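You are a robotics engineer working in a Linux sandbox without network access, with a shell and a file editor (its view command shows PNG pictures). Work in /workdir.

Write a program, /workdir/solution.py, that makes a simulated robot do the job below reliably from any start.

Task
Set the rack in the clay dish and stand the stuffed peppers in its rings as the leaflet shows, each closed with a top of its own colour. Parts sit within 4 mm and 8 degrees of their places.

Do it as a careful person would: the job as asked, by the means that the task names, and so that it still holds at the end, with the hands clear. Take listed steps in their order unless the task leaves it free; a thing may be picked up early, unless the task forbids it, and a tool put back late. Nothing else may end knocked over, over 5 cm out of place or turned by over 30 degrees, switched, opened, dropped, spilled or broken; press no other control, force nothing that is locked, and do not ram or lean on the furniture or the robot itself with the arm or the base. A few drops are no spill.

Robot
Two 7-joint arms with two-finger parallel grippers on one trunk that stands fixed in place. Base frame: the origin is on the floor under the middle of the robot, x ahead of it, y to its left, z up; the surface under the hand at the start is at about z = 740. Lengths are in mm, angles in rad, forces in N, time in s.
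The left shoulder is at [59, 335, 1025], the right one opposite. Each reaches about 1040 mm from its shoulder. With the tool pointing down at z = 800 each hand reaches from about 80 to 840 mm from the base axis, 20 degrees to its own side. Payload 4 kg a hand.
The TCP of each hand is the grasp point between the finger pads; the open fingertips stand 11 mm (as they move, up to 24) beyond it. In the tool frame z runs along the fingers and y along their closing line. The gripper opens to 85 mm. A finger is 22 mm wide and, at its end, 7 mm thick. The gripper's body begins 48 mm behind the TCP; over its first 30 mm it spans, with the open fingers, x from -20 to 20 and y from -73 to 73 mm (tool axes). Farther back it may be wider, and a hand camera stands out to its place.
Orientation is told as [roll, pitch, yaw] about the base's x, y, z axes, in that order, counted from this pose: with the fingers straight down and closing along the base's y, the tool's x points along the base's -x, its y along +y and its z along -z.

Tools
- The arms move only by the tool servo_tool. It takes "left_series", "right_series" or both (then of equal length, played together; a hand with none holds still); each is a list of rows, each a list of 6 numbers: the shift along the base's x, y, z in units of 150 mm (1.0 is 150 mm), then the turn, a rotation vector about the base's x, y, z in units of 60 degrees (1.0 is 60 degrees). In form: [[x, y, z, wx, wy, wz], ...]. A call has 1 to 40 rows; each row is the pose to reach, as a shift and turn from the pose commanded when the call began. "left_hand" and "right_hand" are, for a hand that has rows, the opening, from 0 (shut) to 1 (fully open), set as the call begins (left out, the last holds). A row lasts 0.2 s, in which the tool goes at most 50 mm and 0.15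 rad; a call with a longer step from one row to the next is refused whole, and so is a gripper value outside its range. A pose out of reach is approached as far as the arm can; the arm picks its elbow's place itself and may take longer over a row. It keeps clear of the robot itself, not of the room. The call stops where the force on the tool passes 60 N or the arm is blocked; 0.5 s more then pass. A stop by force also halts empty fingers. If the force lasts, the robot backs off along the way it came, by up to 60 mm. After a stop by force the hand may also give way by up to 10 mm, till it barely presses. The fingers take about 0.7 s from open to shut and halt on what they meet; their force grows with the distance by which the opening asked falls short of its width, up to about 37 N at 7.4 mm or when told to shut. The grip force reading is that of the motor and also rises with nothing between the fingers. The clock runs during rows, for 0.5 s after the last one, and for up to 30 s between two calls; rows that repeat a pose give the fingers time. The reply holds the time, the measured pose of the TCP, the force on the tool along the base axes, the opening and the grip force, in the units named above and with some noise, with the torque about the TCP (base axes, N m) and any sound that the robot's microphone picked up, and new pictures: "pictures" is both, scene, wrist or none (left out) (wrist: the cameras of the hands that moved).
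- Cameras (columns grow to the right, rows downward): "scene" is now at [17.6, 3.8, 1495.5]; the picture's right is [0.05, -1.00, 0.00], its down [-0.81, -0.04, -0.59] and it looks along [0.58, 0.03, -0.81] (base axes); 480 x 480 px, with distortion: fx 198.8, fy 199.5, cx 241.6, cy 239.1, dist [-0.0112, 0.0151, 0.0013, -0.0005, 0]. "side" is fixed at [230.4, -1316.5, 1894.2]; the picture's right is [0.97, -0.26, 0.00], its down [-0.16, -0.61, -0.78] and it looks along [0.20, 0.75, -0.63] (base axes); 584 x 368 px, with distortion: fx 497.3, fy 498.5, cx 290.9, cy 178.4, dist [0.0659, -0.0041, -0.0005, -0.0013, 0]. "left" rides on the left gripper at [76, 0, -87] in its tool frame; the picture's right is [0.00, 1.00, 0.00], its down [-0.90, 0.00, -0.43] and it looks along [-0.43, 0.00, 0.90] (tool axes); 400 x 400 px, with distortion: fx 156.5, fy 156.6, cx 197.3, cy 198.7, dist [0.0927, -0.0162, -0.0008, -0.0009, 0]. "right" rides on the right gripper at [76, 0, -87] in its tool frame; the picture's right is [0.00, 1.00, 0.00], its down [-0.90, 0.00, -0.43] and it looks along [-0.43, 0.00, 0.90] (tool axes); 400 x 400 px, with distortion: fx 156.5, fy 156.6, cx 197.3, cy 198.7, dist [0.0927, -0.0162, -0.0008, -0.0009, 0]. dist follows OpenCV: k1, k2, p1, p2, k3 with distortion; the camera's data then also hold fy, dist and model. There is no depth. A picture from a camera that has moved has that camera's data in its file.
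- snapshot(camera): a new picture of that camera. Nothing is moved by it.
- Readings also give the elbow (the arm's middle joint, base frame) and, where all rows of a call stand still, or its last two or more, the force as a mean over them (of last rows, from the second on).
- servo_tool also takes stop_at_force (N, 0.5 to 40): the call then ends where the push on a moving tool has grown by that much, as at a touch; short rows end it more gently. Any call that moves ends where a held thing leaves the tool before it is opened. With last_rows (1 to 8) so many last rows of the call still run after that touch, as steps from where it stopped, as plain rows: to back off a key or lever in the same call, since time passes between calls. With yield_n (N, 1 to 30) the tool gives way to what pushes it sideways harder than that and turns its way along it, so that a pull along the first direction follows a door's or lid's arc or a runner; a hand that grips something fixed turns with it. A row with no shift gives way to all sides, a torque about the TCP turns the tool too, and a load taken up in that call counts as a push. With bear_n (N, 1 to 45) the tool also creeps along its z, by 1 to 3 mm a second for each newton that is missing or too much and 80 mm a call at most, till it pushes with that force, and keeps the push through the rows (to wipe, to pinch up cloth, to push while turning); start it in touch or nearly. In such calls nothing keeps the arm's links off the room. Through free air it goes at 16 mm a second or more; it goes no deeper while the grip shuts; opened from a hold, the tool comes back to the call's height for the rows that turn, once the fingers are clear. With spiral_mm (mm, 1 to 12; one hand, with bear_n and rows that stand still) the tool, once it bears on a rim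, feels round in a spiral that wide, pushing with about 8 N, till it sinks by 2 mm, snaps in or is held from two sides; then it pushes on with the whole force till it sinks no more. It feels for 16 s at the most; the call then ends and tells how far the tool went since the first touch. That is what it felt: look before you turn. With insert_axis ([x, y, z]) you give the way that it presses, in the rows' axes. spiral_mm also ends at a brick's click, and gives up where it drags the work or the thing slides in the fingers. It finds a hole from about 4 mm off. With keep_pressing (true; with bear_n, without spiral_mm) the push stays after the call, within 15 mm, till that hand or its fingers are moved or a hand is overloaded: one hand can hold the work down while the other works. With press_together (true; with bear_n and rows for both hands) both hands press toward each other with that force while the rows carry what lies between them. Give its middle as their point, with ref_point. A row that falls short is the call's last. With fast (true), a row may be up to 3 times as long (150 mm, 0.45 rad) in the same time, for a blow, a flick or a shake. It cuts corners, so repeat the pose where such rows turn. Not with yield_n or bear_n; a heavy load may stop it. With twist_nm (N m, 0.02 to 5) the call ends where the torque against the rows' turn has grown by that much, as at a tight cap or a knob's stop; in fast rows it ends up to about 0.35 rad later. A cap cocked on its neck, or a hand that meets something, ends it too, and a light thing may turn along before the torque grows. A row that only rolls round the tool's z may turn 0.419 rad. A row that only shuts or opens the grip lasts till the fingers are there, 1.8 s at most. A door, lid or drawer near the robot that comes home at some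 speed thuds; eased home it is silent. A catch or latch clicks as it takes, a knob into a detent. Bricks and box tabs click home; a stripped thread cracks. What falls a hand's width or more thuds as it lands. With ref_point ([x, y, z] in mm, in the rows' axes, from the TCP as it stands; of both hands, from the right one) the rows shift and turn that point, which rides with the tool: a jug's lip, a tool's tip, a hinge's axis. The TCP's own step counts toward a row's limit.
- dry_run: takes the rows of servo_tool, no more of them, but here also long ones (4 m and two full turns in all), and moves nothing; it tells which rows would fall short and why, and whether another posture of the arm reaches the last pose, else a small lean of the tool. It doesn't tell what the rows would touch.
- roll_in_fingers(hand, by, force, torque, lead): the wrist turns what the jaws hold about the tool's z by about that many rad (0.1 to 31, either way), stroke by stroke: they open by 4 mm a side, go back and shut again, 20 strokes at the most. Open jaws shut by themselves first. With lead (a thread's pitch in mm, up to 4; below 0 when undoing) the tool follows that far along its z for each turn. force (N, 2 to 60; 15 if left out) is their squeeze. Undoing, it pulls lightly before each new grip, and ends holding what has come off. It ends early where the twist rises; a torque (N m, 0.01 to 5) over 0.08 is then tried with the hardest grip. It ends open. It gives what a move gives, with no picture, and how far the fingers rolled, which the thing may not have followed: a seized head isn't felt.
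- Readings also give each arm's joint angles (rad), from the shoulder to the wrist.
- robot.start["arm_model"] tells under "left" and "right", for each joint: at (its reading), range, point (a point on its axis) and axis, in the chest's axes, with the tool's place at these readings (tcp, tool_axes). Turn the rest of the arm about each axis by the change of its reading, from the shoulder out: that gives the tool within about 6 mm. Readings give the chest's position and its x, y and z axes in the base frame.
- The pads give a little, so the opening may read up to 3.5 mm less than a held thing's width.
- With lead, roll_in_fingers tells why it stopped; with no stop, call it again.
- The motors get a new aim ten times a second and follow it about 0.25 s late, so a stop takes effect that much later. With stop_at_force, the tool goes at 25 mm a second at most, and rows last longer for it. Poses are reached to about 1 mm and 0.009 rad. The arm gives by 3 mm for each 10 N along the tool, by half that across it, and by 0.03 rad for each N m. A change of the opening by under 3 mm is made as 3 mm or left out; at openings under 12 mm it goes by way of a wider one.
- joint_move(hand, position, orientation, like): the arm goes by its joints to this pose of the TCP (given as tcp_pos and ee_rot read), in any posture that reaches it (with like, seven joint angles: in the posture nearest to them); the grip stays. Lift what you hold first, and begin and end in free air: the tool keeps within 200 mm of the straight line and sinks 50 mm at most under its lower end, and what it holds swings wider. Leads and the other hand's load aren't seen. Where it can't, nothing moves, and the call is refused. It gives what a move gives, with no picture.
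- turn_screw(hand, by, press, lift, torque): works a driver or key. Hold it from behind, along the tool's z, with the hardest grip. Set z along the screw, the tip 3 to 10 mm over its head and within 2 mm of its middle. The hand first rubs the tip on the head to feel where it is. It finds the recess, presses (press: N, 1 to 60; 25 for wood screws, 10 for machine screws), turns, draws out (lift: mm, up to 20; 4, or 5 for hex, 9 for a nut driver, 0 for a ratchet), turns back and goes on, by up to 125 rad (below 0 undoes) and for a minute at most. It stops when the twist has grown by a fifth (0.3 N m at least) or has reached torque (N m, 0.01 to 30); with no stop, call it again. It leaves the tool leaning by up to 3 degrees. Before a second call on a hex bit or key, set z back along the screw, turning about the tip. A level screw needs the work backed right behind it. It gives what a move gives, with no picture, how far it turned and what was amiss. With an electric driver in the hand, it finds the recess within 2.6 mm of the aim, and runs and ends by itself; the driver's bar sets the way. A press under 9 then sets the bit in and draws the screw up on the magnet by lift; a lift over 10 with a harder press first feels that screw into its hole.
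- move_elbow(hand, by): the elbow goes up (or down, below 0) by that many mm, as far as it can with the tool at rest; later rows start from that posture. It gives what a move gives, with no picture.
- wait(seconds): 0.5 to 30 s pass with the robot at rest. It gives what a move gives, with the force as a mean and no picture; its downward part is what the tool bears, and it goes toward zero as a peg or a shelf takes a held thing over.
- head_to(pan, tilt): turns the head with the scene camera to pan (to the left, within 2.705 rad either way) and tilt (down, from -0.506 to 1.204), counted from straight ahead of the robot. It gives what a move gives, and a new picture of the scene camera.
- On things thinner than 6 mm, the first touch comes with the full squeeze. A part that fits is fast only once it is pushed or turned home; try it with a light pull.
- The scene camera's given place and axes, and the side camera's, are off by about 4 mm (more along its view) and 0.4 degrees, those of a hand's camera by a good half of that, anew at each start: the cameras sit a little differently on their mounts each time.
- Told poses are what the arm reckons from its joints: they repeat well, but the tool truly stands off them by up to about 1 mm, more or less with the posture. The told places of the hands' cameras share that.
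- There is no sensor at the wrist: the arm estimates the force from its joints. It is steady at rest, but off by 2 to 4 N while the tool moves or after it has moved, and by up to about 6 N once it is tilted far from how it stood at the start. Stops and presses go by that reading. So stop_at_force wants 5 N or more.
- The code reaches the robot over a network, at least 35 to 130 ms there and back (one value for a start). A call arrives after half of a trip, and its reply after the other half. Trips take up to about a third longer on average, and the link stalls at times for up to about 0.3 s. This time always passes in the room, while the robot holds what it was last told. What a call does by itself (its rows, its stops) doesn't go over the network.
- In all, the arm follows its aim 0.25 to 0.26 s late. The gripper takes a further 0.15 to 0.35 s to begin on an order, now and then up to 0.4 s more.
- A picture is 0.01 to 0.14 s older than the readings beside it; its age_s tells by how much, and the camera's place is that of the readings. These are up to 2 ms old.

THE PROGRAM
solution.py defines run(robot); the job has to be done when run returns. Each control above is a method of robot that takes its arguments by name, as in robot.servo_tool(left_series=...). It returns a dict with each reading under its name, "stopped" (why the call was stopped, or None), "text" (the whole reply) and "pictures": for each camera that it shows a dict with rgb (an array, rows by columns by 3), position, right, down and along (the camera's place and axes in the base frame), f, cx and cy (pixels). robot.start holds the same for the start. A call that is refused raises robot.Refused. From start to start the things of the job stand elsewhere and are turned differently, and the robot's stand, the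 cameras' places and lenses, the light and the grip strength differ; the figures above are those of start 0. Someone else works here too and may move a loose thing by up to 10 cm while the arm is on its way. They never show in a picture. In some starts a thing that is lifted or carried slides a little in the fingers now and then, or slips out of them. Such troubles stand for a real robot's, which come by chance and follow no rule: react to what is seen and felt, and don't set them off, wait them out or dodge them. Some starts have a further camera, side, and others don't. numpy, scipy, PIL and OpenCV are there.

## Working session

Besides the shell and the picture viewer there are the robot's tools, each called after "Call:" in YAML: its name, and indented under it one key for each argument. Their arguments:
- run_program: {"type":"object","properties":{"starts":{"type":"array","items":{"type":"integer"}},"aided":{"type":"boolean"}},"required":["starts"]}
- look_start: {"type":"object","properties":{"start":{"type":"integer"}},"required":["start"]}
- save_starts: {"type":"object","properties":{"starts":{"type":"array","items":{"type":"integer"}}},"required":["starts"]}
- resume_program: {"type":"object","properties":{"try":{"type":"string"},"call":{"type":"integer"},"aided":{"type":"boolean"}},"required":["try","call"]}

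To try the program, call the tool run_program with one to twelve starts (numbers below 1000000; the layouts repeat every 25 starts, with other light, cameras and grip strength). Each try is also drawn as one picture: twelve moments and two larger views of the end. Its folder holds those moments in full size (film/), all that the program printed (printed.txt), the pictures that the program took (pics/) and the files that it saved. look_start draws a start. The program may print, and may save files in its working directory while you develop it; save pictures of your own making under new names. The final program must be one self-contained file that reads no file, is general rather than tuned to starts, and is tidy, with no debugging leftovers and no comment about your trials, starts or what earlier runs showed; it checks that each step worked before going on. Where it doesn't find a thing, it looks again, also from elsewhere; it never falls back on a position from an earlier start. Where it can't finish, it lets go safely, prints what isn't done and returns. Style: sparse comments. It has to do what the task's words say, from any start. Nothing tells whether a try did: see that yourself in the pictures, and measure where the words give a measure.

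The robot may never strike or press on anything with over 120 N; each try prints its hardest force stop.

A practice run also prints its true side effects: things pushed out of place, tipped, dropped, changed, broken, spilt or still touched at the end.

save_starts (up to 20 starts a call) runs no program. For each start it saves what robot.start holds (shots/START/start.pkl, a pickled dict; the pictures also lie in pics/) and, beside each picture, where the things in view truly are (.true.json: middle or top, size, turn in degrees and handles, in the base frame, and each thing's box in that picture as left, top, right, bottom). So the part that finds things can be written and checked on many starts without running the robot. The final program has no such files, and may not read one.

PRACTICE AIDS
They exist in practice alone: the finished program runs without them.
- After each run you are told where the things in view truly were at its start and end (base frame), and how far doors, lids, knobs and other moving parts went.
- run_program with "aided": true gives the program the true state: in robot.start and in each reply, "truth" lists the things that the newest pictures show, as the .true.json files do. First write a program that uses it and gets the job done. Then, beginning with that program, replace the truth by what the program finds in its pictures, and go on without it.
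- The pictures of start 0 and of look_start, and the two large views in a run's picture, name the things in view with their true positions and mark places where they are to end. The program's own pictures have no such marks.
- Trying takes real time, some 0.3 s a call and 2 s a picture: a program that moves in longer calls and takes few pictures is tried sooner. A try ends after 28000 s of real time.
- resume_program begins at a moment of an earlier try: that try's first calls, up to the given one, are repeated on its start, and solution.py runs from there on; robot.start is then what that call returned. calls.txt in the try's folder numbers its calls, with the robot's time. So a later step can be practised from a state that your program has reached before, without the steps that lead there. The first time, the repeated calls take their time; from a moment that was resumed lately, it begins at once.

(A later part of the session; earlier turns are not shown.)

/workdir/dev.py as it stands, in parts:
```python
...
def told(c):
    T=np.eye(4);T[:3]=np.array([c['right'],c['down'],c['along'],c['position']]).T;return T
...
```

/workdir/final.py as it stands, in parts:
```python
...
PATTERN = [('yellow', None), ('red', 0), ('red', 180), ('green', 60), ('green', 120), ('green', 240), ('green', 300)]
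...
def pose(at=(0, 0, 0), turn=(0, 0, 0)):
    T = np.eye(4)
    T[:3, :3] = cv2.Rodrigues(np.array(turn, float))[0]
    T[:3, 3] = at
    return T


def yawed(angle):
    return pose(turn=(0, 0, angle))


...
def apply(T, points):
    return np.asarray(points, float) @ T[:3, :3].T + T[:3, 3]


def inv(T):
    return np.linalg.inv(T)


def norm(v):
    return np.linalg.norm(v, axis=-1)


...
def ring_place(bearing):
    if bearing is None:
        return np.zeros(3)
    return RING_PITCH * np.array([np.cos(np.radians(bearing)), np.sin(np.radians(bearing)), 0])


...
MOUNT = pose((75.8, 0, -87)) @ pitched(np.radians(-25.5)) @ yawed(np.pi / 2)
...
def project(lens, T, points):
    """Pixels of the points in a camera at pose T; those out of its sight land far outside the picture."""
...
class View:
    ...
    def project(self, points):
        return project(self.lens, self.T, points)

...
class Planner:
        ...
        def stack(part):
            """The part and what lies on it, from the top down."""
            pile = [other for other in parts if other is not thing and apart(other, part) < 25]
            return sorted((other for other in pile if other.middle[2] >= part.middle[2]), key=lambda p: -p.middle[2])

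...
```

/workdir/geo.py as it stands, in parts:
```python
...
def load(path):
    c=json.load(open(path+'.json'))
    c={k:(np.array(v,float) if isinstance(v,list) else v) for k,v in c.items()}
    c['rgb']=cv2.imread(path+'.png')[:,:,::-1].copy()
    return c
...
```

```bash
cd /workdir; cat src/c2_round.py src/c3_big.py; cat fin.py; cat fin.txt | head -3
```

```text
# ---------------------------------------------------------------- peppers and tops

# Labels in a drawn picture; 1 to 3 stand for the COLOURS.
STALK, BARE, FLESH = 4, 5, 6

# Marks run from 0 to 1; above this one a find is believed.
SURE = .62

PARTS = {'body': lathe(PEPPER), 'plug': lathe(PLUG, 16), 'disc': lathe(DISC), 'calyx': lathe(CALYX, 16),
         'stem': lathe(STEM, 16), 'dish': np.vstack(dish_rings([(2, 2.7), (0, 6), (0, 35.5), (1.2, 38.3)], 300))}


def parts(view, thing):
    """The convex parts of a thing from back to front: name, label and points."""
    if thing.kind == 'dish':
        return [('dish', BARE, apply(thing.T, PARTS['dish']))]
    eye = apply(inv(thing.T), view.eye)
    label = COLOURS.index(thing.colour) + 1
    if thing.kind == 'top':
        above = eye[2] > 10
        order = [('plug', BARE if above else FLESH), ('disc', label), ('calyx', STALK), ('stem', STALK)]
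        return [(name, mark, apply(thing.T, PARTS[name])) for name, mark in (order if above else order[::-1])]
    found = [('body', label, apply(thing.T, PARTS['body']))]
    if eye[2] - 60 > .35 * norm(eye[:2]):
        mouth = circle(19.1, 59.5, 36)
        mouth[(mouth[:, :2] * (eye - mouth)[:, :2]).sum(1) < 0, 2] = 56.
        found.append(('mouth', BARE, apply(thing.T, mouth)))
    return found


def blinds(kind):
    """The dish's wall or the rack's grips in small convex pieces, which may hide a pepper or a top."""
    if kind == 'rack':
        return [np.array(list(itertools.product((x - 7, x + 7), (-26, 26), (62, 76))), float) for x in (-109, 109)]
    rings = dish_rings([(0, 0), (0, 40), (6, 40)], 40)
    return [np.vstack([ring[[k - 1, k]] for ring in rings]) for k in range(len(rings[0]))]


BLINDS = {kind: blinds(kind) for kind in ('dish', 'rack')}


def draw(view, things):
    """Label and distance pictures of the things."""
    pieces = []
    for thing in things:
        if thing.kind in BLINDS:
            placed = [apply(thing.T, blind) for blind in BLINDS[thing.kind]]
            pieces += [(norm(points.mean(0) - view.eye), BARE, points) for points in placed]
        elif view.shows(thing) > 0:
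            pieces += [(norm(thing.middle - view.eye), label, points) for _, label, points in parts(view, thing)]
    labels, depth = np.zeros(view.clear.shape, np.uint8), np.full(view.clear.shape, 1e4, np.float32)
    for distance, label, points in sorted(pieces, key=first, reverse=True):
        pixels = view.project(points)
        if abs(pixels).max() < 900:
            paint(labels, pixels, label)
            paint(depth, pixels, float(distance))
    return labels, depth


def grown(mask, size):
    return cv2.dilate(mask.astype(np.uint8), cv2.getStructuringElement(cv2.MORPH_ELLIPSE, (2 * size + 1,) * 2)) > 0


class Sight:
    """A view together with the things already known to be in it."""

    def __init__(self, view, known):
        self.view = view
        labels, depth = draw(view, known)
        self.depth = cv2.erode(depth, np.ones((3, 3))) * view.clear
        taken = [grown((labels == k + 1) | (labels == STALK), 2) for k in range(len(COLOURS))]
        self.free = np.float32(~np.stack(taken, -1))
        self.spare = view.vivid * self.free

    def overlap(self, thing, any_shade):
        """Areas in mm2: where the thing should show its colours, where it does, and colour that spills round it."""
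        view, size = self.view, self.view.pixel_size(thing.middle)
        corner = np.round(view.project(thing.middle) - 75 / size).clip(0).astype(int)
        box = tuple(slice(corner[k], corner[k] + int(150 / size)) for k in (1, 0))
        seen = self.depth[box] > norm(thing.middle - view.eye)
        if not seen.any():
            return np.zeros(3)
        labels = np.zeros(seen.shape, np.uint8)
        for _, label, points in parts(view, thing):
            paint(labels, view.project(points), label, np.float32(corner))
        own = COLOURS.index(thing.colour)
        due = met = 0
        skin = view.maps[thing.colour][box] if any_shade else view.vivid[box][..., own]
        for label, shown in ((own + 1, skin), (STALK, view.maps['olive'][box]), (FLESH, view.maps['flesh'][box])):
            core = cv2.blur(np.float32(labels == label), (5, 5)) ** 2 * (labels == label) * seen * ~view.glare[box]
            core *= .4 if label == FLESH else 1
            due, met = due + core.sum(), met + (core * cv2.dilate(shown, np.ones((3, 3)))).sum()
        around = grown(labels > 0, int(8 / size) + 1) & ~grown((labels > 0) & (labels != BARE), 1) & seen
        return np.array([due, met, self.spare[box][around, own].sum()]) * size ** 2

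    def scan(self, points, normals, reach, margin):
        """Steps in pixels across the points, the pixels there, and whether nothing hides them."""
        steps = np.arange(-round(2 * reach) - margin, round(2 * reach) + margin + 1) / 2
        rays = self.view.project(points)[:, None] + steps[:, None] * normals[:, None]
        return steps, rays, sample(self.depth, rays) > norm(points - self.view.eye)[:, None] - 15

    def borders(self, points, normals, colour, reach):
        """Where the colour ends, across each point of an outline."""
        steps, rays, seen = self.scan(points, normals, reach, 6)
        rgb, shade = sample(self.view.rgb, rays), sample(self.view.maps[colour], rays)
        light = rgb.sum(2) + 60
        tint = rgb / light[..., None]
        contrast = .4 * norm(rgb[:, 8:-4] - rgb[:, 4:-8]) / light[:, 6:-6] + norm(tint[:, 8:-4] - tint[:, 4:-8])
        inside = np.max([shade[:, k:k - 12] for k in (0, 2, 4)], 0)
        step = (inside - (shade[:, 10:-2] + shade[:, 12:]) / 2).clip(0)
        response = contrast * step * (seen[:, 2:-10] & seen[:, 10:-2]) * np.exp(-.5 * (steps[6:-6] / reach) ** 2)
        offset, strength = peak(response, steps[6:-6])
        keep = seen[:, len(steps) // 2]
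        return points[keep], normals[keep], offset[keep], ramp(strength[keep], .008, .04)

    def wires(self, points, normals, reach, size):
        """Where a grey wire runs, across each point."""
        side = int(2 * (2.5 / size + 1.5))
        steps, rays, seen = self.scan(points, normals, reach, side)
        steel = cv2.blur(sample(self.view.steel, rays), (side // 2 | 1, 1))
        ridge = steel[:, side:-side] - np.maximum(steel[:, :-2 * side], steel[:, 2 * side:])
        response = ridge * (seen[:, :-2 * side] & seen[:, 2 * side:]) * np.exp(-.5 * (steps[side:-side] / reach) ** 2)
        offset, strength = peak(response, steps[side:-side])
        keep = seen[:, len(steps) // 2]
        return points[keep], normals[keep], offset[keep], ramp(strength[keep], .005, .035)

    def edges(self, thing, window):
        """Points of the thing's edges, their directions across in the picture, the offsets found and their weights."""
        view, size = self.view, self.view.pixel_size(thing.middle)
        reach = window / size + 2
        if thing.kind == 'rack':
            points = apply(thing.T, WIRES)
            along = view.project(apply(thing.T, WIRES + WIRE_WAYS)) - view.project(points)
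            return self.wires(points, right_of(along), reach, size)
        found, pieces = [(np.empty((0, 3)), np.empty((0, 2)), [], [])], parts(view, thing)
        for k, (name, label, solid) in enumerate(pieces):
            points, normals = outline(view, solid, {'calyx': 16, 'stem': 20, 'dish': 120}.get(name, 36))
            local, beyond = abs(apply(inv(thing.T), points)), view.project(points) + normals
            keep = local[:, 1] > 38 if name == 'dish' else np.full(len(points), name != 'plug' or label == FLESH)
            if name in ('body', 'disc'):
                keep &= sample(self.free, beyond)[:, label - 1] > .5
            for j, (_, mark, other) in enumerate(pieces):
                if j > k and mark != BARE or j < k and mark == label:
                    keep &= depth_in(view.project(other), beyond) < -.5
            if label == FLESH:
                keep &= depth_in(view.project(pieces[k - 1][2]), beyond) > 0
            if keep.any():
                found.append(self.borders(points[keep], normals[keep] * (-1 if name in ('mouth', 'plug') else 1),
                                          'stalk' if label == STALK else thing.colour, reach))
        return [np.concatenate(column) for column in zip(*found)]


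def depth_in(shape, pixels):
    """How far inside the shape's convex hull each pixel lies."""
    hull = cv2.convexHull(np.float32(shape))
    return np.array([cv2.pointPolygonTest(hull, pixel.tolist(), True) for pixel in pixels])


def outline(view, points, count):
    """Evenly spaced points on the outline of a convex part, and their outward directions in the picture."""
    pixels = view.project(points)
    order = cv2.convexHull(np.float32(pixels), returnPoints=False)[:, 0]
    order = np.r_[order, order[0]]
    run = np.r_[0, np.cumsum(norm(np.diff(pixels[order], axis=0)) + 1e-6)]
    at = (np.arange(count) + .5) * run[-1] / count
    chosen = np.stack([np.interp(at, run, points[order, k]) for k in range(3)], 1)
    ring = view.project(chosen)
    return chosen, -right_of(np.roll(ring, -1, 0) - np.roll(ring, 1, 0))


# Gloss pales a thing's colour on the side of the room's light, which shifts its outline by this much.
GLOSS = {'dish': (.75, -.95, 0), 'pepper': (0, -.5, 0)}


def fit(thing, sights, windows, spread):
    """Moves the thing onto the edges that the pictures show; returns the share of its outline that found one.

    spread tells how far off it may be: sideways, in height, in tilt and in turn about the upright.
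    A seventh unknown takes up the blur and glare that shift all edges alike.
    """
    stiffness = 1 / np.array([*spread, .6])[[0, 0, 1, 2, 2, 3, 4]] ** 2
    moved, support, gloss = np.zeros(7), 0., GLOSS.get(thing.kind, (0, 0, 0))
    for window in windows:
        middle, rows = thing.middle, []
        for sight in sights:
            points, normals, offset, weight = sight.edges(thing, window)
            pixels = sight.view.project(points)
            slope = np.stack([((sight.view.project(points + e) - pixels) * normals).sum(1) for e in np.eye(3)], 1)
            size = 1 / (norm(slope) + 1e-6)
            rows.append(np.c_[unit(slope), np.cross(points - middle, unit(slope)), size,
                              offset * size - unit(slope) @ gloss, weight, np.hypot(.5, .45 * size)])
        rows = np.vstack(rows)
        if len(rows) < 6:
            return 0.
        J, (offset, weight, noise) = rows[:, :7], rows[:, 7:].T
        change = np.zeros(7)
        for scale in (window / 2, window / 4, window / 6):
            error = offset - J @ change
            W = weight / noise ** 2 / (1 + (error / np.maximum(scale, noise)) ** 2) / 4
            change = np.linalg.solve((J.T * W) @ J + np.diag(stiffness), (J.T * W) @ offset - stiffness * moved)
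        moved[:6] += change[:6]
        thing.T = pose(middle + change[:3], change[3:6]) @ pose(-middle) @ thing.T
        support = np.mean(weight * (abs(offset - J @ change) < 2.2 * noise))
    return support


def likeness(thing, sights, any_shade=False):
    due, met, spill = np.sum([sight.overlap(thing, any_shade) for sight in sights], 0)
    return met / (due + spill + 30)


def guesses(kind, colour, middle, tilts):
    """A pepper or a top with its middle at a point, tilted by each of the angles towards all sides."""
    turns = [yawed(k * np.pi / 4) @ pitched(angle) for angle in tilts for k in range(8 if 0 < angle < 3 else 1)]
    return [Thing(kind, colour, pose(middle) @ turn @ pose(-MIDDLES[kind] * UP)) for turn in turns]


def explain(point, colour, kinds, sights):
    """The pepper or top that best explains a patch of colour at the point, and a mark for it."""
    best = (0., None)
    for kind in kinds:
        loose = guesses(kind, colour, point, (0, .7, LYING, OVERTURNED, np.pi))
        marks = [likeness(guess, sights[:4]) for guess in loose]
        if max(marks) < .25:
            continue
        trials = [(loose[k], (20, 15, .5, 1), 0) for k in {0, *np.argsort(marks)[-4:]}]
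        trials += [(Thing(kind, colour, pose((*point[:2], z))), (20, .01, 1e-4, 1), .02) for z in (TABLE, BOARD)]
        if kind == 'pepper':
            lying = guesses(kind, colour, (*point[:2], BOARD + 16), [LYING])
            trials += [(guess, (20, 5, .05, 1), .02) for guess in lying]
        for guess, spread, bonus in trials:
            support = fit(guess, sights, (12, 8, 5, 3, 2), spread)
            sunk = max(TABLE - 5 - guess.hull[:, 2].min(), 0)
            best = max(best, (.6 * likeness(guess, sights) + .4 * support + bonus - sunk / 40, guess), key=first)
    return best


def search(views, known, colours, low, high, faintest):
    """Peppers and tops of these colours within a box, besides the known ones, each with a mark."""
    grid = np.stack(np.meshgrid(*[np.arange(a, b, 7.) for a, b in zip(low, high)], indexing='ij'), -1).reshape(-1, 1, 3)
    pixels = [np.float32(view.project(grid)) for view in views]
    found, known = [], list(known)
    for colour in sorted(colours):
        untried, votes = np.ones(len(grid), bool), None
        for _ in range(25):
            if votes is None:
                sights = [Sight(view, known) for view in views]
                votes = vote(sights, pixels, grid, COLOURS.index(colour))
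            point, strength = grid[np.argmax(votes * untried), 0], (votes * untried).max()
            if strength < faintest:
                break
            untried &= norm((grid[:, 0] - point) * (1, 1, .5)) > 22
            guess = Thing('top', colour, pose(point - MIDDLES['top'] * UP))
            near = sorted((s for s in sights if s.view.shows(guess) > .5), key=lambda s: norm(s.view.eye - point))
            mark, thing = explain(point, colour, ('pepper', 'top'), near[:6]) if len(near) > 1 else (0, None)
            if mark < strength / 2:
                mark, thing = strength / 2, guess
            if all(norm(thing.middle - other.middle) > 22 for other in known if other.colour in COLOURS):
                found.append((mark, thing))
                if mark > SURE:
                    known.append(thing)
                    votes = None
    return found


def vote(sights, pixels, grid, channel):
    """How well the pictures agree that something of the colour, not yet known, is at each grid point."""
    total = count = 0
    for sight, at in zip(sights, pixels):
        view, rows = sight.view, at.reshape(-1, 2)
        blur = 7 * view.lens['f'] / (view.eye[2] - BOARD)
        spare, flesh = (cv2.GaussianBlur(cue * view.clear, (0, 0), blur)
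                        for cue in (sight.spare[..., channel], view.maps['flesh']))
        spare *= 1 + 3 * flesh
        seen = map_coordinates(sight.depth, rows.T[::-1], order=0) > norm(grid[:, 0] - view.eye)
        total, count = total + seen * np.sqrt(map_coordinates(spare, rows.T[::-1], order=0)), count + seen
    return total / (count + .7) * (count > 1)


# ---------------------------------------------------------------- dish and rack

CELL = 3.


def stencil(kind, yaw):
    """The dish or the rack from above: one layer for each cue, zero in sum."""
    def layer(shapes, width):
        canvas = np.zeros((121, 121), np.uint8)
        pixels = [np.round((apply(yawed(yaw), shape)[:, 1::-1] / CELL + 60) * 8).astype(np.int32) for shape in shapes]
        for shape in pixels:
            if width:
                cv2.polylines(canvas, [shape], True, 255, width, cv2.LINE_AA, 3)
            else:
                cv2.fillConvexPoly(canvas, shape, 255, cv2.LINE_AA, 3)
        sharp = cv2.GaussianBlur(np.float32(canvas), (0, 0), .7)
        sharp -= cv2.GaussianBlur(sharp, (0, 0), 3 if width == 1 else 5)
        return sharp / abs(sharp).sum()

    if kind == 'dish':
        return [layer([rounded_box(118, 106, 20, 0, 300), rounded_box(132, 33, 2, 0, 300)], 0)]
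    return [layer(LOOPS, 1), layer([line((x, -20, 0), (x, 20, 0), 100) for x in (-109, 109)], 4)]


def cues(kind, view):
    """What marks the dish or the rack in a picture, and how far above the foot."""
    if kind == 'dish':
        return [(view.maps['clay'], 40)]
    light = np.log(view.rgb.max(2) + 10)
    wire = cv2.morphologyEx(view.steel, cv2.MORPH_TOPHAT, np.ones((7, 7)))
    grip = ramp(cv2.morphologyEx(light, cv2.MORPH_BLACKHAT, np.ones((23, 23))), .2, .7) * ramp(view.steel, .55, .75)
    return [(ramp(wire, .02, .12), RING_HEIGHT), (.25 * grip, 69)]


def find_large(kind, views, known, low, high):
    """The dish or the rack with its foot within a box, and the share of its edges that the pictures show."""
    xs, ys = (np.arange(a - 150, b + 150, CELL) for a, b in zip(low[:2], high[:2]))
    plane = np.stack(np.meshgrid(xs, ys, [0.], indexing='ij'), -1)[:, :, 0]
    layers = [cues(kind, view) for view in views]
    stencils = [(yaw, stencil(kind, yaw)) for yaw in np.radians(np.arange(0, 180, 3))]
    guesses = []
    for z in np.arange(low[2], high[2] + 1, 6 if kind == 'rack' else 12):
        flats = []
        for k, (_, height) in enumerate(layers[0]):
            pixels = [view.project(plane + (z + height) * UP) for view in views]
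            weights = [sample(view.clear, at) * (300 / norm(plane + z * UP - view.eye)) ** 4
                       for view, at in zip(views, pixels)]
            total = sum(sample(layer[k][0], at) * weight for layer, at, weight in zip(layers, pixels, weights))
            flats.append(np.float32(total / (sum(weights) + .02)))
        for yaw, kernels in stencils:
            match = sum(cv2.filter2D(flat, -1, kernel) for flat, kernel in zip(flats, kernels))[50:-50, 50:-50]
            i, j = np.unravel_index(match.argmax(), match.shape)
            guesses.append((match[i, j], (xs[i + 50], ys[j + 50], z), yaw))
    sights, tried, best = [Sight(view, known) for view in views], [], (0., None)
    for _, at, yaw in sorted(guesses, reverse=True):
        if len(tried) < 6 and all(norm(np.subtract(at, a)) > 10 or abs(wrap(2 * (yaw - b))) > .3 for a, b in tried):
            tried.append((at, yaw))
            thing = Thing(kind, 'clay' if kind == 'dish' else 'wire', pose(at) @ yawed(yaw))
            near = sorted((s for s in sights if s.view.shows(thing) > .4), key=lambda s: norm(s.view.eye - at))[:4]
            if near:
                best = max(best, (fit(thing, near, (10, 8, 6, 4, 3, 2), (15, 15, .15, .15)), thing), key=first)
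    return best

"""stdin lines: start dish x y yaw | rack x y yaw | 7 peppers x y (Y R R G G G G) | 7 tops x y"""
import sys,numpy as np
N=np.linalg.norm
for ln in sys.stdin:
    if not ln.strip(): continue
    a,r,p,t=[np.array(s.split(),float) for s in ln.split('|')];p=p.reshape(7,2);t=t.reshape(7,2);d=a[1:]
    def places(o): return [np.array([o[:2]+(0 if b is None else 68.4*np.array([np.cos(np.radians(o[2]+b)),np.sin(np.radians(o[2]+b))])) for b in B]) for B in([None],[0,180],[60,120,240,300])]
    G=[slice(0,1),slice(1,3),slice(3,7)]
    def worst(x,P): return max(N(x[g][:,None]-q,axis=2).min(0).max() for g,q in zip(G,P))
    print(int(a[0]),'rack %.1f mm %.0f deg'%(N(r[:2]-d[:2]),abs((r[2]-d[2]+90)%180-90)),'pepper-ring %.1f pepper-dish %.1f top-pepper %.1f top-dish %.1f'%(worst(p,places(r)),worst(p,places(d)),worst(t,[p[g] for g in G]),worst(t,places(d))))
12 rack 2.2 mm 1 deg pepper-ring 2.1 pepper-dish 2.2 top-pepper 2.2 top-dish 2.8
13 rack 1.0 mm 0 deg pepper-ring 2.2 pepper-dish 2.5 top-pepper 2.2 top-dish 3.2
14 rack 1.0 mm 0 deg pepper-ring 1.7 pepper-dish 1.9 top-pepper 2.2 top-dish 2.5
```

```bash
cd /workdir; cp solution.py final_v2.py; md5sum solution.py
```

```text
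086aa0f9a6a9a3daa396831ccb52f15f  solution.py
```

Call:
run_program:
  starts: [18,19,20,21,22,23,24]

```text
start 18: the program ran to its end; ended at 762 s after 514 calls; force stops 0; side effects: none; picture: runs/043_start18/film.png
truly, at the start (base frame, mm): clay dish middle [650.0, 75.0, 772.0], turned -90.0 degrees; pepper rack middle [730.0, 417.0, 784.0], turned 179.0 degrees; stuffed yellow pepper middle [643.0, -210.0, 782.0], turned -90.0 degrees; yellow pepper top middle [619.0, 257.0, 769.0], turned 28.0 degrees; stuffed red pepper middle [686.0, -110.0, 782.0], turned -65.0 degrees; red pepper top middle [640.0, -372.0, 757.0], turned -163.0 degrees; stuffed red pepper middle [718.0, -280.0, 782.0], turned -168.0 degrees; red pepper top middle [495.0, 205.0, 757.0], turned 112.0 degrees; stuffed green pepper middle [834.0, -292.0, 782.0], turned 86.0 degrees; green pepper top middle [492.0, -139.0, 757.0], turned -148.0 degrees; stuffed green pepper middle [643.0, -295.0, 782.0], turned 58.0 degrees; green pepper top middle [475.0, 102.0, 757.0], turned 155.0 degrees; stuffed green pepper middle [725.0, -210.0, 782.0], turned 95.0 degrees; green pepper top middle [503.0, 445.0, 762.0], turned -39.0 degrees; stuffed green pepper middle [826.0, -200.0, 782.0], turned -18.0 degrees; green pepper top middle [771.0, -132.0, 769.0], turned 95.0 degrees
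truly, at the end (base frame, mm): clay dish middle [650.0, 75.0, 772.0], turned -90.0 degrees; pepper rack middle [651.0, 75.0, 797.0], turned 90.0 degrees; stuffed yellow pepper middle [650.0, 75.0, 789.0], turned -115.0 degrees; yellow pepper top middle [649.0, 75.0, 830.0], turned 19.0 degrees; stuffed red pepper middle [650.0, 8.0, 789.0], turned -77.0 degrees; red pepper top middle [650.0, 144.0, 830.0], turned -55.0 degrees; stuffed red pepper middle [651.0, 144.0, 789.0], turned -147.0 degrees; red pepper top middle [649.0, 7.0, 830.0], turned -174.0 degrees; stuffed green pepper middle [592.0, 41.0, 789.0], turned 121.0 degrees; green pepper top middle [591.0, 110.0, 830.0], turned -45.0 degrees; stuffed green pepper middle [592.0, 109.0, 789.0], turned 70.0 degrees; green pepper top middle [709.0, 110.0, 830.0], turned -161.0 degrees; stuffed green pepper middle [710.0, 43.0, 789.0], turned 121.0 degrees; green pepper top middle [591.0, 40.0, 830.0], turned -155.0 degrees; stuffed green pepper middle [709.0, 110.0, 789.0], turned 0.0 degrees; green pepper top middle [710.0, 42.0, 830.0], turned 116.0 degrees
Looking again: the wire rack has moved.

start 19: the program ran to its end; ended at 762 s after 493 calls; force stops 0; side effects: none; picture: runs/043_start19/film.png
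truly, at the start (base frame, mm): clay dish middle [673.0, 118.0, 772.0], turned -180.0 degrees; pepper rack middle [733.0, 363.0, 790.0], turned -90.0 degrees; stuffed yellow pepper middle [643.0, -210.0, 782.0], turned -90.0 degrees; yellow pepper top middle [500.0, 463.0, 761.0], turned -34.0 degrees; stuffed red pepper middle [643.0, -125.0, 782.0], turned -53.0 degrees; red pepper top middle [574.0, -375.0, 757.0], turned -65.0 degrees; stuffed red pepper middle [725.0, -295.0, 782.0], turned -16.0 degrees; red pepper top middle [555.0, 288.0, 769.0], turned -167.0 degrees; stuffed green pepper middle [725.0, -125.0, 782.0], turned 21.0 degrees; green pepper top middle [478.0, -175.0, 757.0], turned -71.0 degrees; stuffed green pepper middle [643.0, -295.0, 782.0], turned 58.0 degrees; green pepper top middle [530.0, -251.0, 769.0], turned -66.0 degrees; stuffed green pepper middle [763.0, -197.0, 782.0], turned 97.0 degrees; green pepper top middle [474.0, 302.0, 757.0], turned -127.0 degrees; stuffed green pepper middle [811.0, -84.0, 782.0], turned 2.0 degrees; green pepper top middle [813.0, -328.0, 769.0], turned 132.0 degrees
truly, at the end (base frame, mm): clay dish middle [673.0, 118.0, 772.0], turned -180.0 degrees; pepper rack middle [672.0, 117.0, 797.0], turned -179.0 degrees; stuffed yellow pepper middle [672.0, 117.0, 789.0], turned -108.0 degrees; yellow pepper top middle [672.0, 119.0, 830.0], turned 171.0 degrees; stuffed red pepper middle [741.0, 119.0, 789.0], turned -26.0 degrees; red pepper top middle [603.0, 118.0, 830.0], turned 56.0 degrees; stuffed red pepper middle [604.0, 117.0, 789.0], turned -48.0 degrees; red pepper top middle [741.0, 120.0, 830.0], turned 111.0 degrees; stuffed green pepper middle [636.0, 176.0, 789.0], turned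 57.0 degrees; green pepper top middle [637.0, 178.0, 830.0], turned -34.0 degrees; stuffed green pepper middle [708.0, 59.0, 789.0], turned 165.0 degrees; green pepper top middle [639.0, 59.0, 830.0], turned 33.0 degrees; stuffed green pepper middle [639.0, 59.0, 789.0], turned 167.0 degrees; green pepper top middle [705.0, 179.0, 830.0], turned -45.0 degrees; stuffed green pepper middle [705.0, 177.0, 789.0], turned -58.0 degrees; green pepper top middle [708.0, 60.0, 830.0], turned 160.0 degrees

start 20: the program ran to its end; ended at 735 s after 486 calls; force stops 0; side effects: none; picture: runs/043_start20/film.png
truly, at the start (base frame, mm): clay dish middle [650.0, 75.0, 772.0], turned -90.0 degrees; pepper rack middle [733.0, 363.0, 790.0], turned -90.0 degrees; stuffed yellow pepper middle [643.0, -210.0, 782.0], turned -90.0 degrees; yellow pepper top middle [587.0, 308.0, 769.0], turned 175.0 degrees; stuffed red pepper middle [643.0, -125.0, 782.0], turned -53.0 degrees; red pepper top middle [505.0, -243.0, 762.0], turned 46.0 degrees; stuffed red pepper middle [753.0, -308.0, 782.0], turned 100.0 degrees; red pepper top middle [496.0, 423.0, 757.0], turned -74.0 degrees; stuffed green pepper middle [725.0, -125.0, 782.0], turned 21.0 degrees; green pepper top middle [478.0, -313.0, 757.0], turned -114.0 degrees; stuffed green pepper middle [643.0, -295.0, 782.0], turned 58.0 degrees; green pepper top middle [498.0, -101.0, 757.0], turned 77.0 degrees; stuffed green pepper middle [843.0, -291.0, 782.0], turned -31.0 degrees; green pepper top middle [496.0, 174.0, 757.0], turned 178.0 degrees; stuffed green pepper middle [725.0, -209.0, 782.0], turned -30.0 degrees; green pepper top middle [807.0, -125.0, 769.0], turned -132.0 degrees
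truly, at the end (base frame, mm): clay dish middle [650.0, 75.0, 772.0], turned -90.0 degrees; pepper rack middle [650.0, 76.0, 797.0], turned -90.0 degrees; stuffed yellow pepper middle [651.0, 75.0, 789.0], turned -109.0 degrees; yellow pepper top middle [650.0, 74.0, 830.0], turned 106.0 degrees; stuffed red pepper middle [650.0, 144.0, 789.0], turned -87.0 degrees; red pepper top middle [650.0, 7.0, 830.0], turned 179.0 degrees; stuffed red pepper middle [651.0, 8.0, 789.0], turned -177.0 degrees; red pepper top middle [650.0, 142.0, 830.0], turned -95.0 degrees; stuffed green pepper middle [591.0, 111.0, 789.0], turned 37.0 degrees; green pepper top middle [710.0, 109.0, 830.0], turned -170.0 degrees; stuffed green pepper middle [710.0, 41.0, 789.0], turned 24.0 degrees; green pepper top middle [591.0, 42.0, 830.0], turned 95.0 degrees; stuffed green pepper middle [709.0, 110.0, 789.0], turned 16.0 degrees; green pepper top middle [591.0, 110.0, 830.0], turned 173.0 degrees; stuffed green pepper middle [592.0, 42.0, 789.0], turned -3.0 degrees; green pepper top middle [709.0, 42.0, 830.0], turned -165.0 degrees

start 21: the program ran to its end; ended at 796 s after 512 calls; force stops 0; side effects: none; picture: runs/043_start21/film.png
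truly, at the start (base frame, mm): clay dish middle [650.0, 125.0, 772.0], turned -90.0 degrees; pepper rack middle [724.0, 450.0, 790.0], turned 83.0 degrees; stuffed yellow pepper middle [643.0, -160.0, 782.0], turned -90.0 degrees; yellow pepper top middle [505.0, 502.0, 762.0], turned 170.0 degrees; stuffed red pepper middle [643.0, -75.0, 782.0], turned -53.0 degrees; red pepper top middle [475.0, -196.0, 757.0], turned -79.0 degrees; stuffed red pepper middle [725.0, -245.0, 782.0], turned -16.0 degrees; red pepper top middle [493.0, 284.0, 757.0], turned -9.0 degrees; stuffed green pepper middle [725.0, -75.0, 782.0], turned 21.0 degrees; green pepper top middle [513.0, -319.0, 757.0], turned -176.0 degrees; stuffed green pepper middle [799.0, -34.0, 782.0], turned -102.0 degrees; green pepper top middle [467.0, -48.0, 757.0], turned -80.0 degrees; stuffed green pepper middle [728.0, -171.0, 782.0], turned -74.0 degrees; green pepper top middle [488.0, 224.0, 757.0], turned -176.0 degrees; stuffed green pepper middle [821.0, -206.0, 782.0], turned -136.0 degrees; green pepper top middle [814.0, -116.0, 769.0], turned 153.0 degrees
truly, at the end (base frame, mm): clay dish middle [650.0, 125.0, 772.0], turned -90.0 degrees; pepper rack middle [652.0, 125.0, 797.0], turned 90.0 degrees; stuffed yellow pepper middle [651.0, 124.0, 789.0], turned -102.0 degrees; yellow pepper top middle [649.0, 126.0, 830.0], turned 51.0 degrees; stuffed red pepper middle [650.0, 193.0, 789.0], turned -89.0 degrees; red pepper top middle [650.0, 57.0, 830.0], turned -27.0 degrees; stuffed red pepper middle [651.0, 56.0, 789.0], turned 43.0 degrees; red pepper top middle [650.0, 193.0, 830.0], turned -13.0 degrees; stuffed green pepper middle [592.0, 159.0, 789.0], turned 25.0 degrees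; green pepper top middle [708.0, 159.0, 830.0], turned 136.0 degrees; stuffed green pepper middle [591.0, 91.0, 789.0], turned -41.0 degrees; green pepper top middle [591.0, 91.0, 830.0], turned -99.0 degrees; stuffed green pepper middle [709.0, 91.0, 789.0], turned -80.0 degrees; green pepper top middle [592.0, 159.0, 830.0], turned -174.0 degrees; stuffed green pepper middle [710.0, 160.0, 789.0], turned -140.0 degrees; green pepper top middle [708.0, 91.0, 830.0], turned -167.0 degrees
Looking again: the green top is not where it was.

start 22: the program ran to its end; ended at 922 s after 612 calls; force stops 0; side effects: none; picture: runs/043_start22/film.png
truly, at the start (base frame, mm): clay dish middle [684.0, 116.0, 772.0], turned -177.0 degrees; pepper rack middle [733.0, 363.0, 790.0], turned -90.0 degrees; stuffed yellow pepper middle [643.0, -210.0, 782.0], turned -90.0 degrees; yellow pepper top middle [495.0, 269.0, 757.0], turned 174.0 degrees; stuffed red pepper middle [729.0, -111.0, 782.0], turned 73.0 degrees; red pepper top middle [489.0, -289.0, 757.0], turned 173.0 degrees; stuffed red pepper middle [749.0, -318.0, 782.0], turned 17.0 degrees; red pepper top middle [501.0, 458.0, 762.0], turned -45.0 degrees; stuffed green pepper middle [826.0, -293.0, 782.0], turned -33.0 degrees; green pepper top middle [528.0, -134.0, 769.0], turned 69.0 degrees; stuffed green pepper middle [643.0, -295.0, 782.0], turned 58.0 degrees; green pepper top middle [495.0, -56.0, 757.0], turned -153.0 degrees; stuffed green pepper middle [643.0, -72.0, 782.0], turned 69.0 degrees; green pepper top middle [550.0, 354.0, 769.0], turned 104.0 degrees; stuffed green pepper middle [807.0, -210.0, 782.0], turned 132.0 degrees; green pepper top middle [807.0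, -125.0, 769.0], turned -132.0 degrees
truly, at the end (base frame, mm): clay dish middle [684.0, 116.0, 772.0], turned -177.0 degrees; pepper rack middle [684.0, 117.0, 797.0], turned -178.0 degrees; stuffed yellow pepper middle [683.0, 118.0, 789.0], turned 2.0 degrees; yellow pepper top middle [683.0, 117.0, 830.0], turned 85.0 degrees; stuffed red pepper middle [615.0, 115.0, 789.0], turned 59.0 degrees; red pepper top middle [753.0, 121.0, 830.0], turned 147.0 degrees; stuffed red pepper middle [751.0, 121.0, 789.0], turned -38.0 degrees; red pepper top middle [615.0, 112.0, 830.0], turned -162.0 degrees; stuffed green pepper middle [649.0, 175.0, 789.0], turned -60.0 degrees; green pepper top middle [647.0, 177.0, 830.0], turned 103.0 degrees; stuffed green pepper middle [714.0, 177.0, 789.0], turned 18.0 degrees; green pepper top middle [652.0, 56.0, 830.0], turned -81.0 degrees; stuffed green pepper middle [652.0, 57.0, 789.0], turned 150.0 degrees; green pepper top middle [714.0, 178.0, 830.0], turned 19.0 degrees; stuffed green pepper middle [720.0, 60.0, 789.0], turned 119.0 degrees; green pepper top middle [720.0, 61.0, 830.0], turned -82.0 degrees
Looking again: the green top is not in the fingers.
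Looking again: the green top is not in the fingers.

start 23: the program ran to its end; ended at 741 s after 481 calls; force stops 0; side effects: none; picture: runs/043_start23/film.png
truly, at the start (base frame, mm): clay dish middle [650.0, 75.0, 772.0], turned -90.0 degrees; pepper rack middle [733.0, 363.0, 790.0], turned -90.0 degrees; stuffed yellow pepper middle [643.0, -210.0, 782.0], turned -90.0 degrees; yellow pepper top middle [501.0, 300.0, 761.0], turned 170.0 degrees; stuffed red pepper middle [643.0, -125.0, 782.0], turned -53.0 degrees; red pepper top middle [465.0, -308.0, 757.0], turned 96.0 degrees; stuffed red pepper middle [739.0, -277.0, 782.0], turned 20.0 degrees; red pepper top middle [483.0, 231.0, 757.0], turned -6.0 degrees; stuffed green pepper middle [725.0, -125.0, 782.0], turned 21.0 degrees; green pepper top middle [478.0, -124.0, 757.0], turned -146.0 degrees; stuffed green pepper middle [647.0, -327.0, 782.0], turned 49.0 degrees; green pepper top middle [501.0, -210.0, 760.0], turned 105.0 degrees; stuffed green pepper middle [734.0, -197.0, 782.0], turned -93.0 degrees; green pepper top middle [481.0, 446.0, 757.0], turned 28.0 degrees; stuffed green pepper middle [808.0, -330.0, 782.0], turned -88.0 degrees; green pepper top middle [830.0, -210.0, 769.0], turned 123.0 degrees
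truly, at the end (base frame, mm): clay dish middle [650.0, 75.0, 772.0], turned -90.0 degrees; pepper rack middle [650.0, 74.0, 797.0], turned -90.0 degrees; stuffed yellow pepper middle [650.0, 73.0, 789.0], turned -104.0 degrees; yellow pepper top middle [648.0, 75.0, 830.0], turned 102.0 degrees; stuffed red pepper middle [649.0, 141.0, 789.0], turned -90.0 degrees; red pepper top middle [651.0, 6.0, 830.0], turned -147.0 degrees; stuffed red pepper middle [651.0, 6.0, 789.0], turned 68.0 degrees; red pepper top middle [650.0, 141.0, 830.0], turned -12.0 degrees; stuffed green pepper middle [591.0, 110.0, 789.0], turned -10.0 degrees; green pepper top middle [590.0, 109.0, 830.0], turned 151.0 degrees; stuffed green pepper middle [709.0, 39.0, 789.0], turned 112.0 degrees; green pepper top middle [592.0, 40.0, 830.0], turned -11.0 degrees; stuffed green pepper middle [591.0, 40.0, 789.0], turned -80.0 degrees; green pepper top middle [707.0, 108.0, 830.0], turned -90.0 degrees; stuffed green pepper middle [709.0, 108.0, 789.0], turned -64.0 degrees; green pepper top middle [709.0, 39.0, 830.0], turned -178.0 degrees

start 24: the program ran to its end; ended at 900 s after 579 calls; force stops 0; side effects: none; picture: runs/043_start24/film.png
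truly, at the start (base frame, mm): clay dish middle [644.0, 33.0, 772.0], turned -90.0 degrees; pepper rack middle [732.0, 341.0, 790.0], turned -89.0 degrees; stuffed yellow pepper middle [643.0, -260.0, 782.0], turned -90.0 degrees; yellow pepper top middle [464.0, 297.0, 757.0], turned 85.0 degrees; stuffed red pepper middle [716.0, -381.0, 782.0], turned 91.0 degrees; red pepper top middle [497.0, -374.0, 757.0], turned -107.0 degrees; stuffed red pepper middle [779.0, -385.0, 782.0], turned -180.0 degrees; red pepper top middle [533.0, 318.0, 769.0], turned -49.0 degrees; stuffed green pepper middle [725.0, -175.0, 782.0], turned 21.0 degrees; green pepper top middle [475.0, -44.0, 757.0], turned 84.0 degrees; stuffed green pepper middle [643.0, -345.0, 782.0], turned 58.0 degrees; green pepper top middle [495.0, -286.0, 757.0], turned -7.0 degrees; stuffed green pepper middle [727.0, -286.0, 782.0], turned 178.0 degrees; green pepper top middle [485.0, 411.0, 757.0], turned -159.0 degrees; stuffed green pepper middle [803.0, -315.0, 782.0], turned -167.0 degrees; green pepper top middle [810.0, -218.0, 769.0], turned 165.0 degrees
truly, at the end (base frame, mm): clay dish middle [644.0, 33.0, 772.0], turned -90.0 degrees; pepper rack middle [644.0, 33.0, 797.0], turned -90.0 degrees; stuffed yellow pepper middle [645.0, 33.0, 789.0], turned -68.0 degrees; yellow pepper top middle [643.0, 34.0, 830.0], turned 156.0 degrees; stuffed red pepper middle [643.0, 101.0, 789.0], turned 146.0 degrees; red pepper top middle [644.0, -35.0, 830.0], turned 17.0 degrees; stuffed red pepper middle [643.0, -34.0, 789.0], turned -112.0 degrees; red pepper top middle [643.0, 101.0, 830.0], turned -62.0 degrees; stuffed green pepper middle [585.0, 66.0, 789.0], turned 12.0 degrees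; green pepper top middle [584.0, 66.0, 830.0], turned 149.0 degrees; stuffed green pepper middle [702.0, 66.0, 789.0], turned 45.0 degrees; green pepper top middle [587.0, -2.0, 830.0], turned 22.0 degrees; stuffed green pepper middle [585.0, -3.0, 789.0], turned 145.0 degrees; green pepper top middle [703.0, 67.0, 830.0], turned -82.0 degrees; stuffed green pepper middle [703.0, -3.0, 789.0], turned -155.0 degrees; green pepper top middle [701.0, -3.0, 830.0], turned 179.0 degrees
Looking again: the green top is not in the fingers.
```

```bash
cd /workdir; python fin.py <<'E' | tee -a fin.txt
18 650 75 -90|651 75 90|650 75 650 8 651 144 592 41 592 109 710 43 709 110|649 75 650 144 649 7 591 110 709 110 591 40 710 42
19 673 118 -180|672 117 -179|672 117 741 119 604 117 636 176 708 59 639 59 705 177|672 119 603 118 741 120 637 178 639 59 705 179 708 60
20 650 75 -90|650 76 -90|651 75 650 144 651 8 591 111 710 41 709 110 592 42|650 74 650 7 650 142 710 109 591 42 591 110 709 42
21 650 125 -90|652 125 90|651 124 650 193 651 56 592 159 591 91 709 91 710 160|649 126 650 57 650 193 708 159 591 91 592 159 708 91
22 684 116 -177|684 117 -178|683 118 615 115 751 121 649 175 714 177 652 57 720 60|683 117 753 121 615 112 647 177 652 56 714 178 720 61
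23 650 75 -90|650 74 -90|650 73 649 141 651 6 591 110 709 39 591 40 709 108|648 75 651 6 650 141 590 109 592 40 707 108 709 39
24 644 33 -90|644 33 -90|645 33 643 101 643 -34 585 66 702 66 585 -3 703 -3|643 34 644 -35 643 101 584 66 587 -2 703 67 701 -3
E
ls runs/043_start18 runs/043_start18/film | head -30; cat leaf.py
```

```text
18 rack 1.0 mm 0 deg pepper-ring 2.2 pepper-dish 2.3 top-pepper 1.4 top-dish 1.4
19 rack 1.4 mm 1 deg pepper-ring 1.8 pepper-dish 3.1 top-pepper 2.2 top-dish 2.8
20 rack 1.0 mm 0 deg pepper-ring 1.4 pepper-dish 1.8 top-pepper 2.0 top-dish 1.4
21 rack 2.0 mm 0 deg pepper-ring 2.2 pepper-dish 1.4 top-pepper 2.8 top-dish 1.4
22 rack 1.0 mm 1 deg pepper-ring 2.1 pepper-dish 2.8 top-pepper 3.0 top-dish 3.6
23 rack 1.0 mm 0 deg pepper-ring 1.8 pepper-dish 2.6 top-pepper 2.8 top-dish 2.5
24 rack 0.0 mm 0 deg pepper-ring 1.8 pepper-dish 1.8 top-pepper 2.2 top-dish 2.9
runs/043_start18:
calls.txt
film
film.png
pics
printed.txt
solution.py

runs/043_start18/film:
00_0s.png
01_29s.png
02_85s.png
03_118s.png
04_149s.png
05_188s.png
06_253s.png
07_316s.png
08_391s.png
09_485s.png
10_631s.png
11_762s.png
import sys;from dev import *
import json
ims=[]
for r in sorted(glob.glob('/workdir/runs/'+sys.argv[1]+'*')):
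    L=pickle.load(open(r+'/log.pkl','rb'));S=[d for d in L if d['tag']=='snapshot']
    y0=S[-1]['belief'][0][2][1,3]
    u,v=np.meshgrid(np.linspace(260,-260,420),np.linspace(330,0,270))
    P=np.stack([875+v*.75,y0+u,745+v*.66],-1)
    best=None
    for d in S:
        h,p=next(iter(d['pictures'].items()));p={**p,'rgb':cv2.imdecode(p['rgb'],1)}
        T=told(p);px=project(p,T,P[::30,::30]);ins=((px>0)&(px<(400,300))).all(-1).mean()
        sc=ins**2/norm(T[:3,3]-P[135,210])
        if best is None or sc>best[0]: best=(sc,p,T)
    ims.append(cv2.remap(best[1]['rgb'],np.float32(project(best[1],best[2],P)),None,cv2.INTER_CUBIC)[:,:,::-1])
while len(ims)%3: ims.append(ims[0]*0)
cv2.imwrite('/workdir/pics/leaf.png',np.vstack([np.hstack(ims[k:k+3]) for k in range(0,len(ims),3)]))
```

View /workdir/runs/043_start22/film.png

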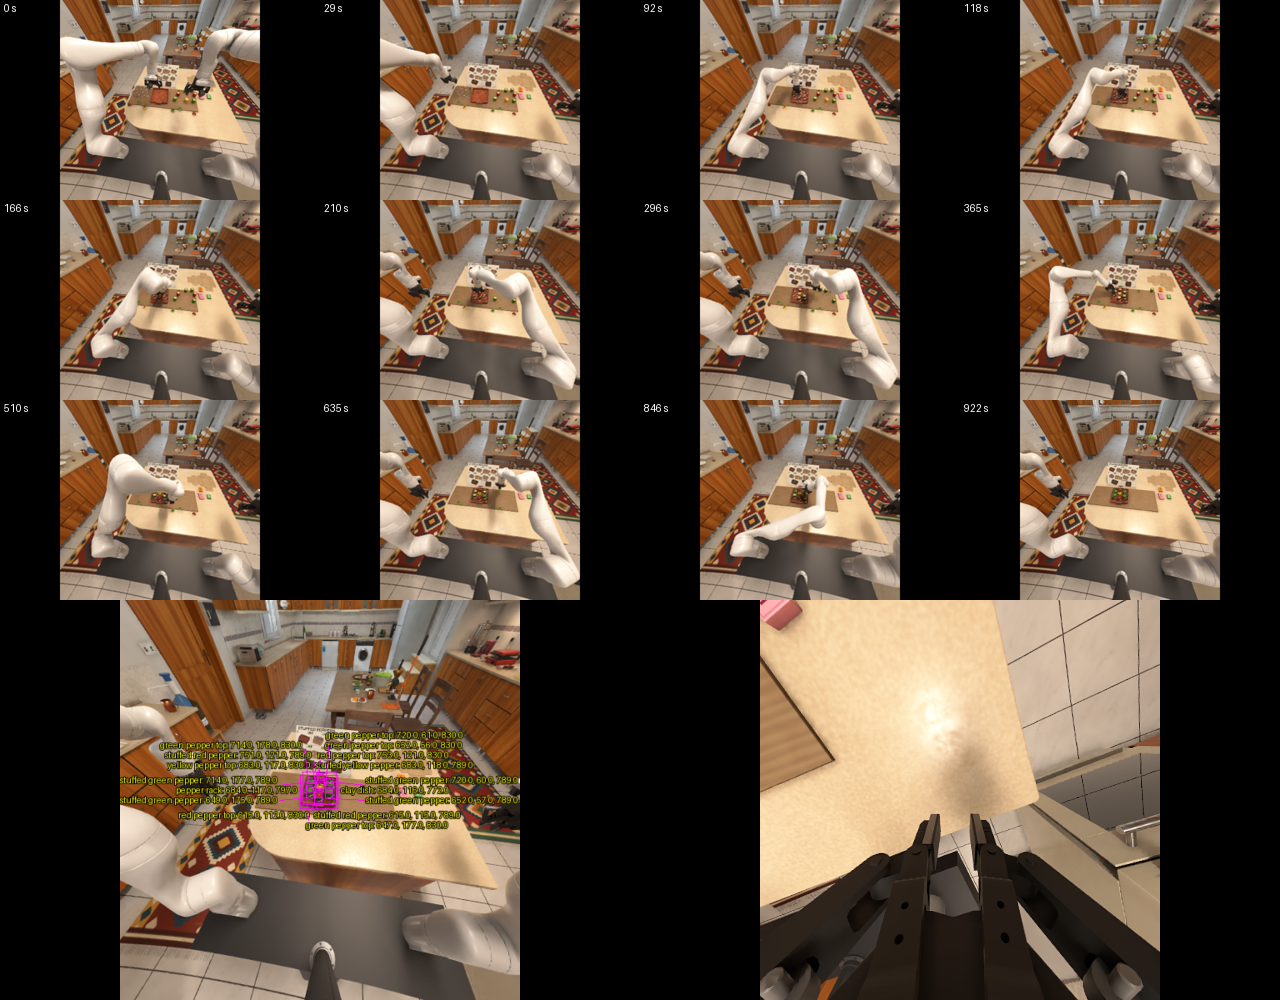

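```bash
cd /workdir; ls runs/043_start22/pics | head -5; ls runs/043_start22/pics | wc -l; cat runs/043_start22/pics/$(ls runs/043_start22/pics | grep json | sed -n 12p) | head -c 700; echo; sed -n 40,62p runs/043_start22/calls.txt | cut -c1-200; ls *.py | tr '\n' ' '
```

```text
000_left.json
000_left.png
000_right.json
000_right.png
000_scene.json
364
{"position": [766.6, 165.2, 1017.0], "right": [-0.8038, -0.5949, -0.0034], "down": [-0.5605, 0.7554, 0.3393], "along": [-0.1993, 0.2746, -0.9407], "f": 156.5, "cx": 197.3, "cy": 198.7, "fy": 156.6, "dist": [0.0927, -0.0162, -0.0008, -0.0009, 0], "model": "radial", "age_s": 0.022}
40 94.4 s servo_tool
41 96.2 s servo_tool
42 96.2 s snapshot
43 98.0 s servo_tool
44 98.1 s snapshot
45 101.0 s servo_tool
46 101.0 s snapshot
47 101.9 s servo_tool
48 101.9 s snapshot
49 104.7 s servo_tool
50 104.8 s snapshot
51 106.6 s servo_tool
52 106.6 s snapshot
53 108.4 s servo_tool
54 108.5 s snapshot
55 111.2 s servo_tool
56 111.2 s snapshot
57 113.3 s servo_tool
58 114.4 s servo_tool
59 114.5 s snapshot
60 117.7 s servo_tool
61 117.8 s snapshot
62 120.1 s servo_tool
acc.py acc2.py acc3.py base.py calib_fit.py cocked.py crops.py data.py dev.py dishdata.py dishrel.py ed.py ev.py fallback.py fin.py final.py final_v1.py final_v2.py flips.py geo.py hist.py leaf.py lyingfits.py mont.py p1_old.py rl.py rl2.py rl3.py simstat.py slips.py solution.py sq.py swings.py t17.py t317.py t_expl.py t_flip.py t_full.py t_indish.py t_lying.py t_rackend.py t_rackmid.py t_sim.py t_sim1.py t_survey.py t_why.py tl.py unused.py zdev.py 
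```

```bash
cd /workdir; cat > order.py <<'E'
"""order.py RUN: stdin 'start dishx dishy yaw'; order of releases from the hand pictures' poses, and the leaflets"""
import sys,json;from dev import *
ims=[]
for ln in sys.stdin:
    s,x,y,yaw=ln.split();r=f'/workdir/runs/{sys.argv[1]}_start{s}';D=pose((float(x),float(y),759))@yawed(np.radians(float(yaw)))
    rings=[(c[0].upper()+str(k+1),apply(D,ring_place(b))) for k,(c,b) in enumerate(PATTERN)];seq=[];best=None
    u,v=np.meshgrid(np.linspace(260,-260,420),np.linspace(330,0,270));P=np.stack([875+v*.75,float(y)+u,745+v*.66],-1)
    for f in sorted(glob.glob(r+'/pics/*_left.json')+glob.glob(r+'/pics/*_right.json')):
        p=json.load(open(f));T=told(p);H=T@inv(MOUNT);g=H[:3,3]+10*H[:3,2]
        for n,at in rings:
            if norm((g-at)[:2])<9:
                for kind,z in(('',896),('t',931)):
                    if abs(g[2]-z)<9 and n+kind not in seq[-1:]: seq.append(n+kind)
        px=project(p,T,P[::30,::30]);ins=((px>0)&(px<(400,300))).all(-1).mean();sc=ins**2/norm(T[:3,3]-P[135,210])
        if best is None or sc>best[0]: best=(sc,p,T,f)
    print(s,*seq)
    ims.append(cv2.putText(cv2.remap(cv2.imread(best[3][:-4]+'png'),np.float32(project(best[1],best[2],P)),None,cv2.INTER_CUBIC),s,(5,20),0,.7,(255,0,0),2))
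while len(ims)%3: ims.append(ims[0]*0)
cv2.imwrite('/workdir/pics/leaf.png',np.vstack([np.hstack(ims[k:k+3]) for k in range(0,len(ims),3)]))
E
python order.py 043 <<'E'
18 650 75 -90
19 673 118 -180
20 650 75 -90
21 650 125 -90
22 684 116 -177
23 650 75 -90
24 644 33 -90
E
```

```text
18 Y1 R2 R3 G4 Y1 G5 G6 G7 Y1t R2t G4t G5t G6t G7t
19 Y1 R3 R2 G6 R2 G7 G4 G5 Y1t R3t R2t G6t G7t G4t G5t
20 Y1 R3 R2 G6 G7 G4 Y1 G5 G6 Y1t R3t G7 R2t G6t G7t G4t G5t
21 Y1 R3 R2 G6 G7 G4 Y1 G5 Y1t R3t R2t G6t G7t G4t G5t
22 Y1 R2 Y1 R3 G4 G5 G6 G7 Y1t R2t R3t G4t G5t G6t G7t
23 Y1 R3 R2 G6 G7 G4 Y1 G5 Y1t R3t R2t G6t G7t G4t G5t
24 G7 Y1 R3 R2 G6 G7 G4 Y1 G5 Y1t R3t R2t G6t G7t G4t G5t
```

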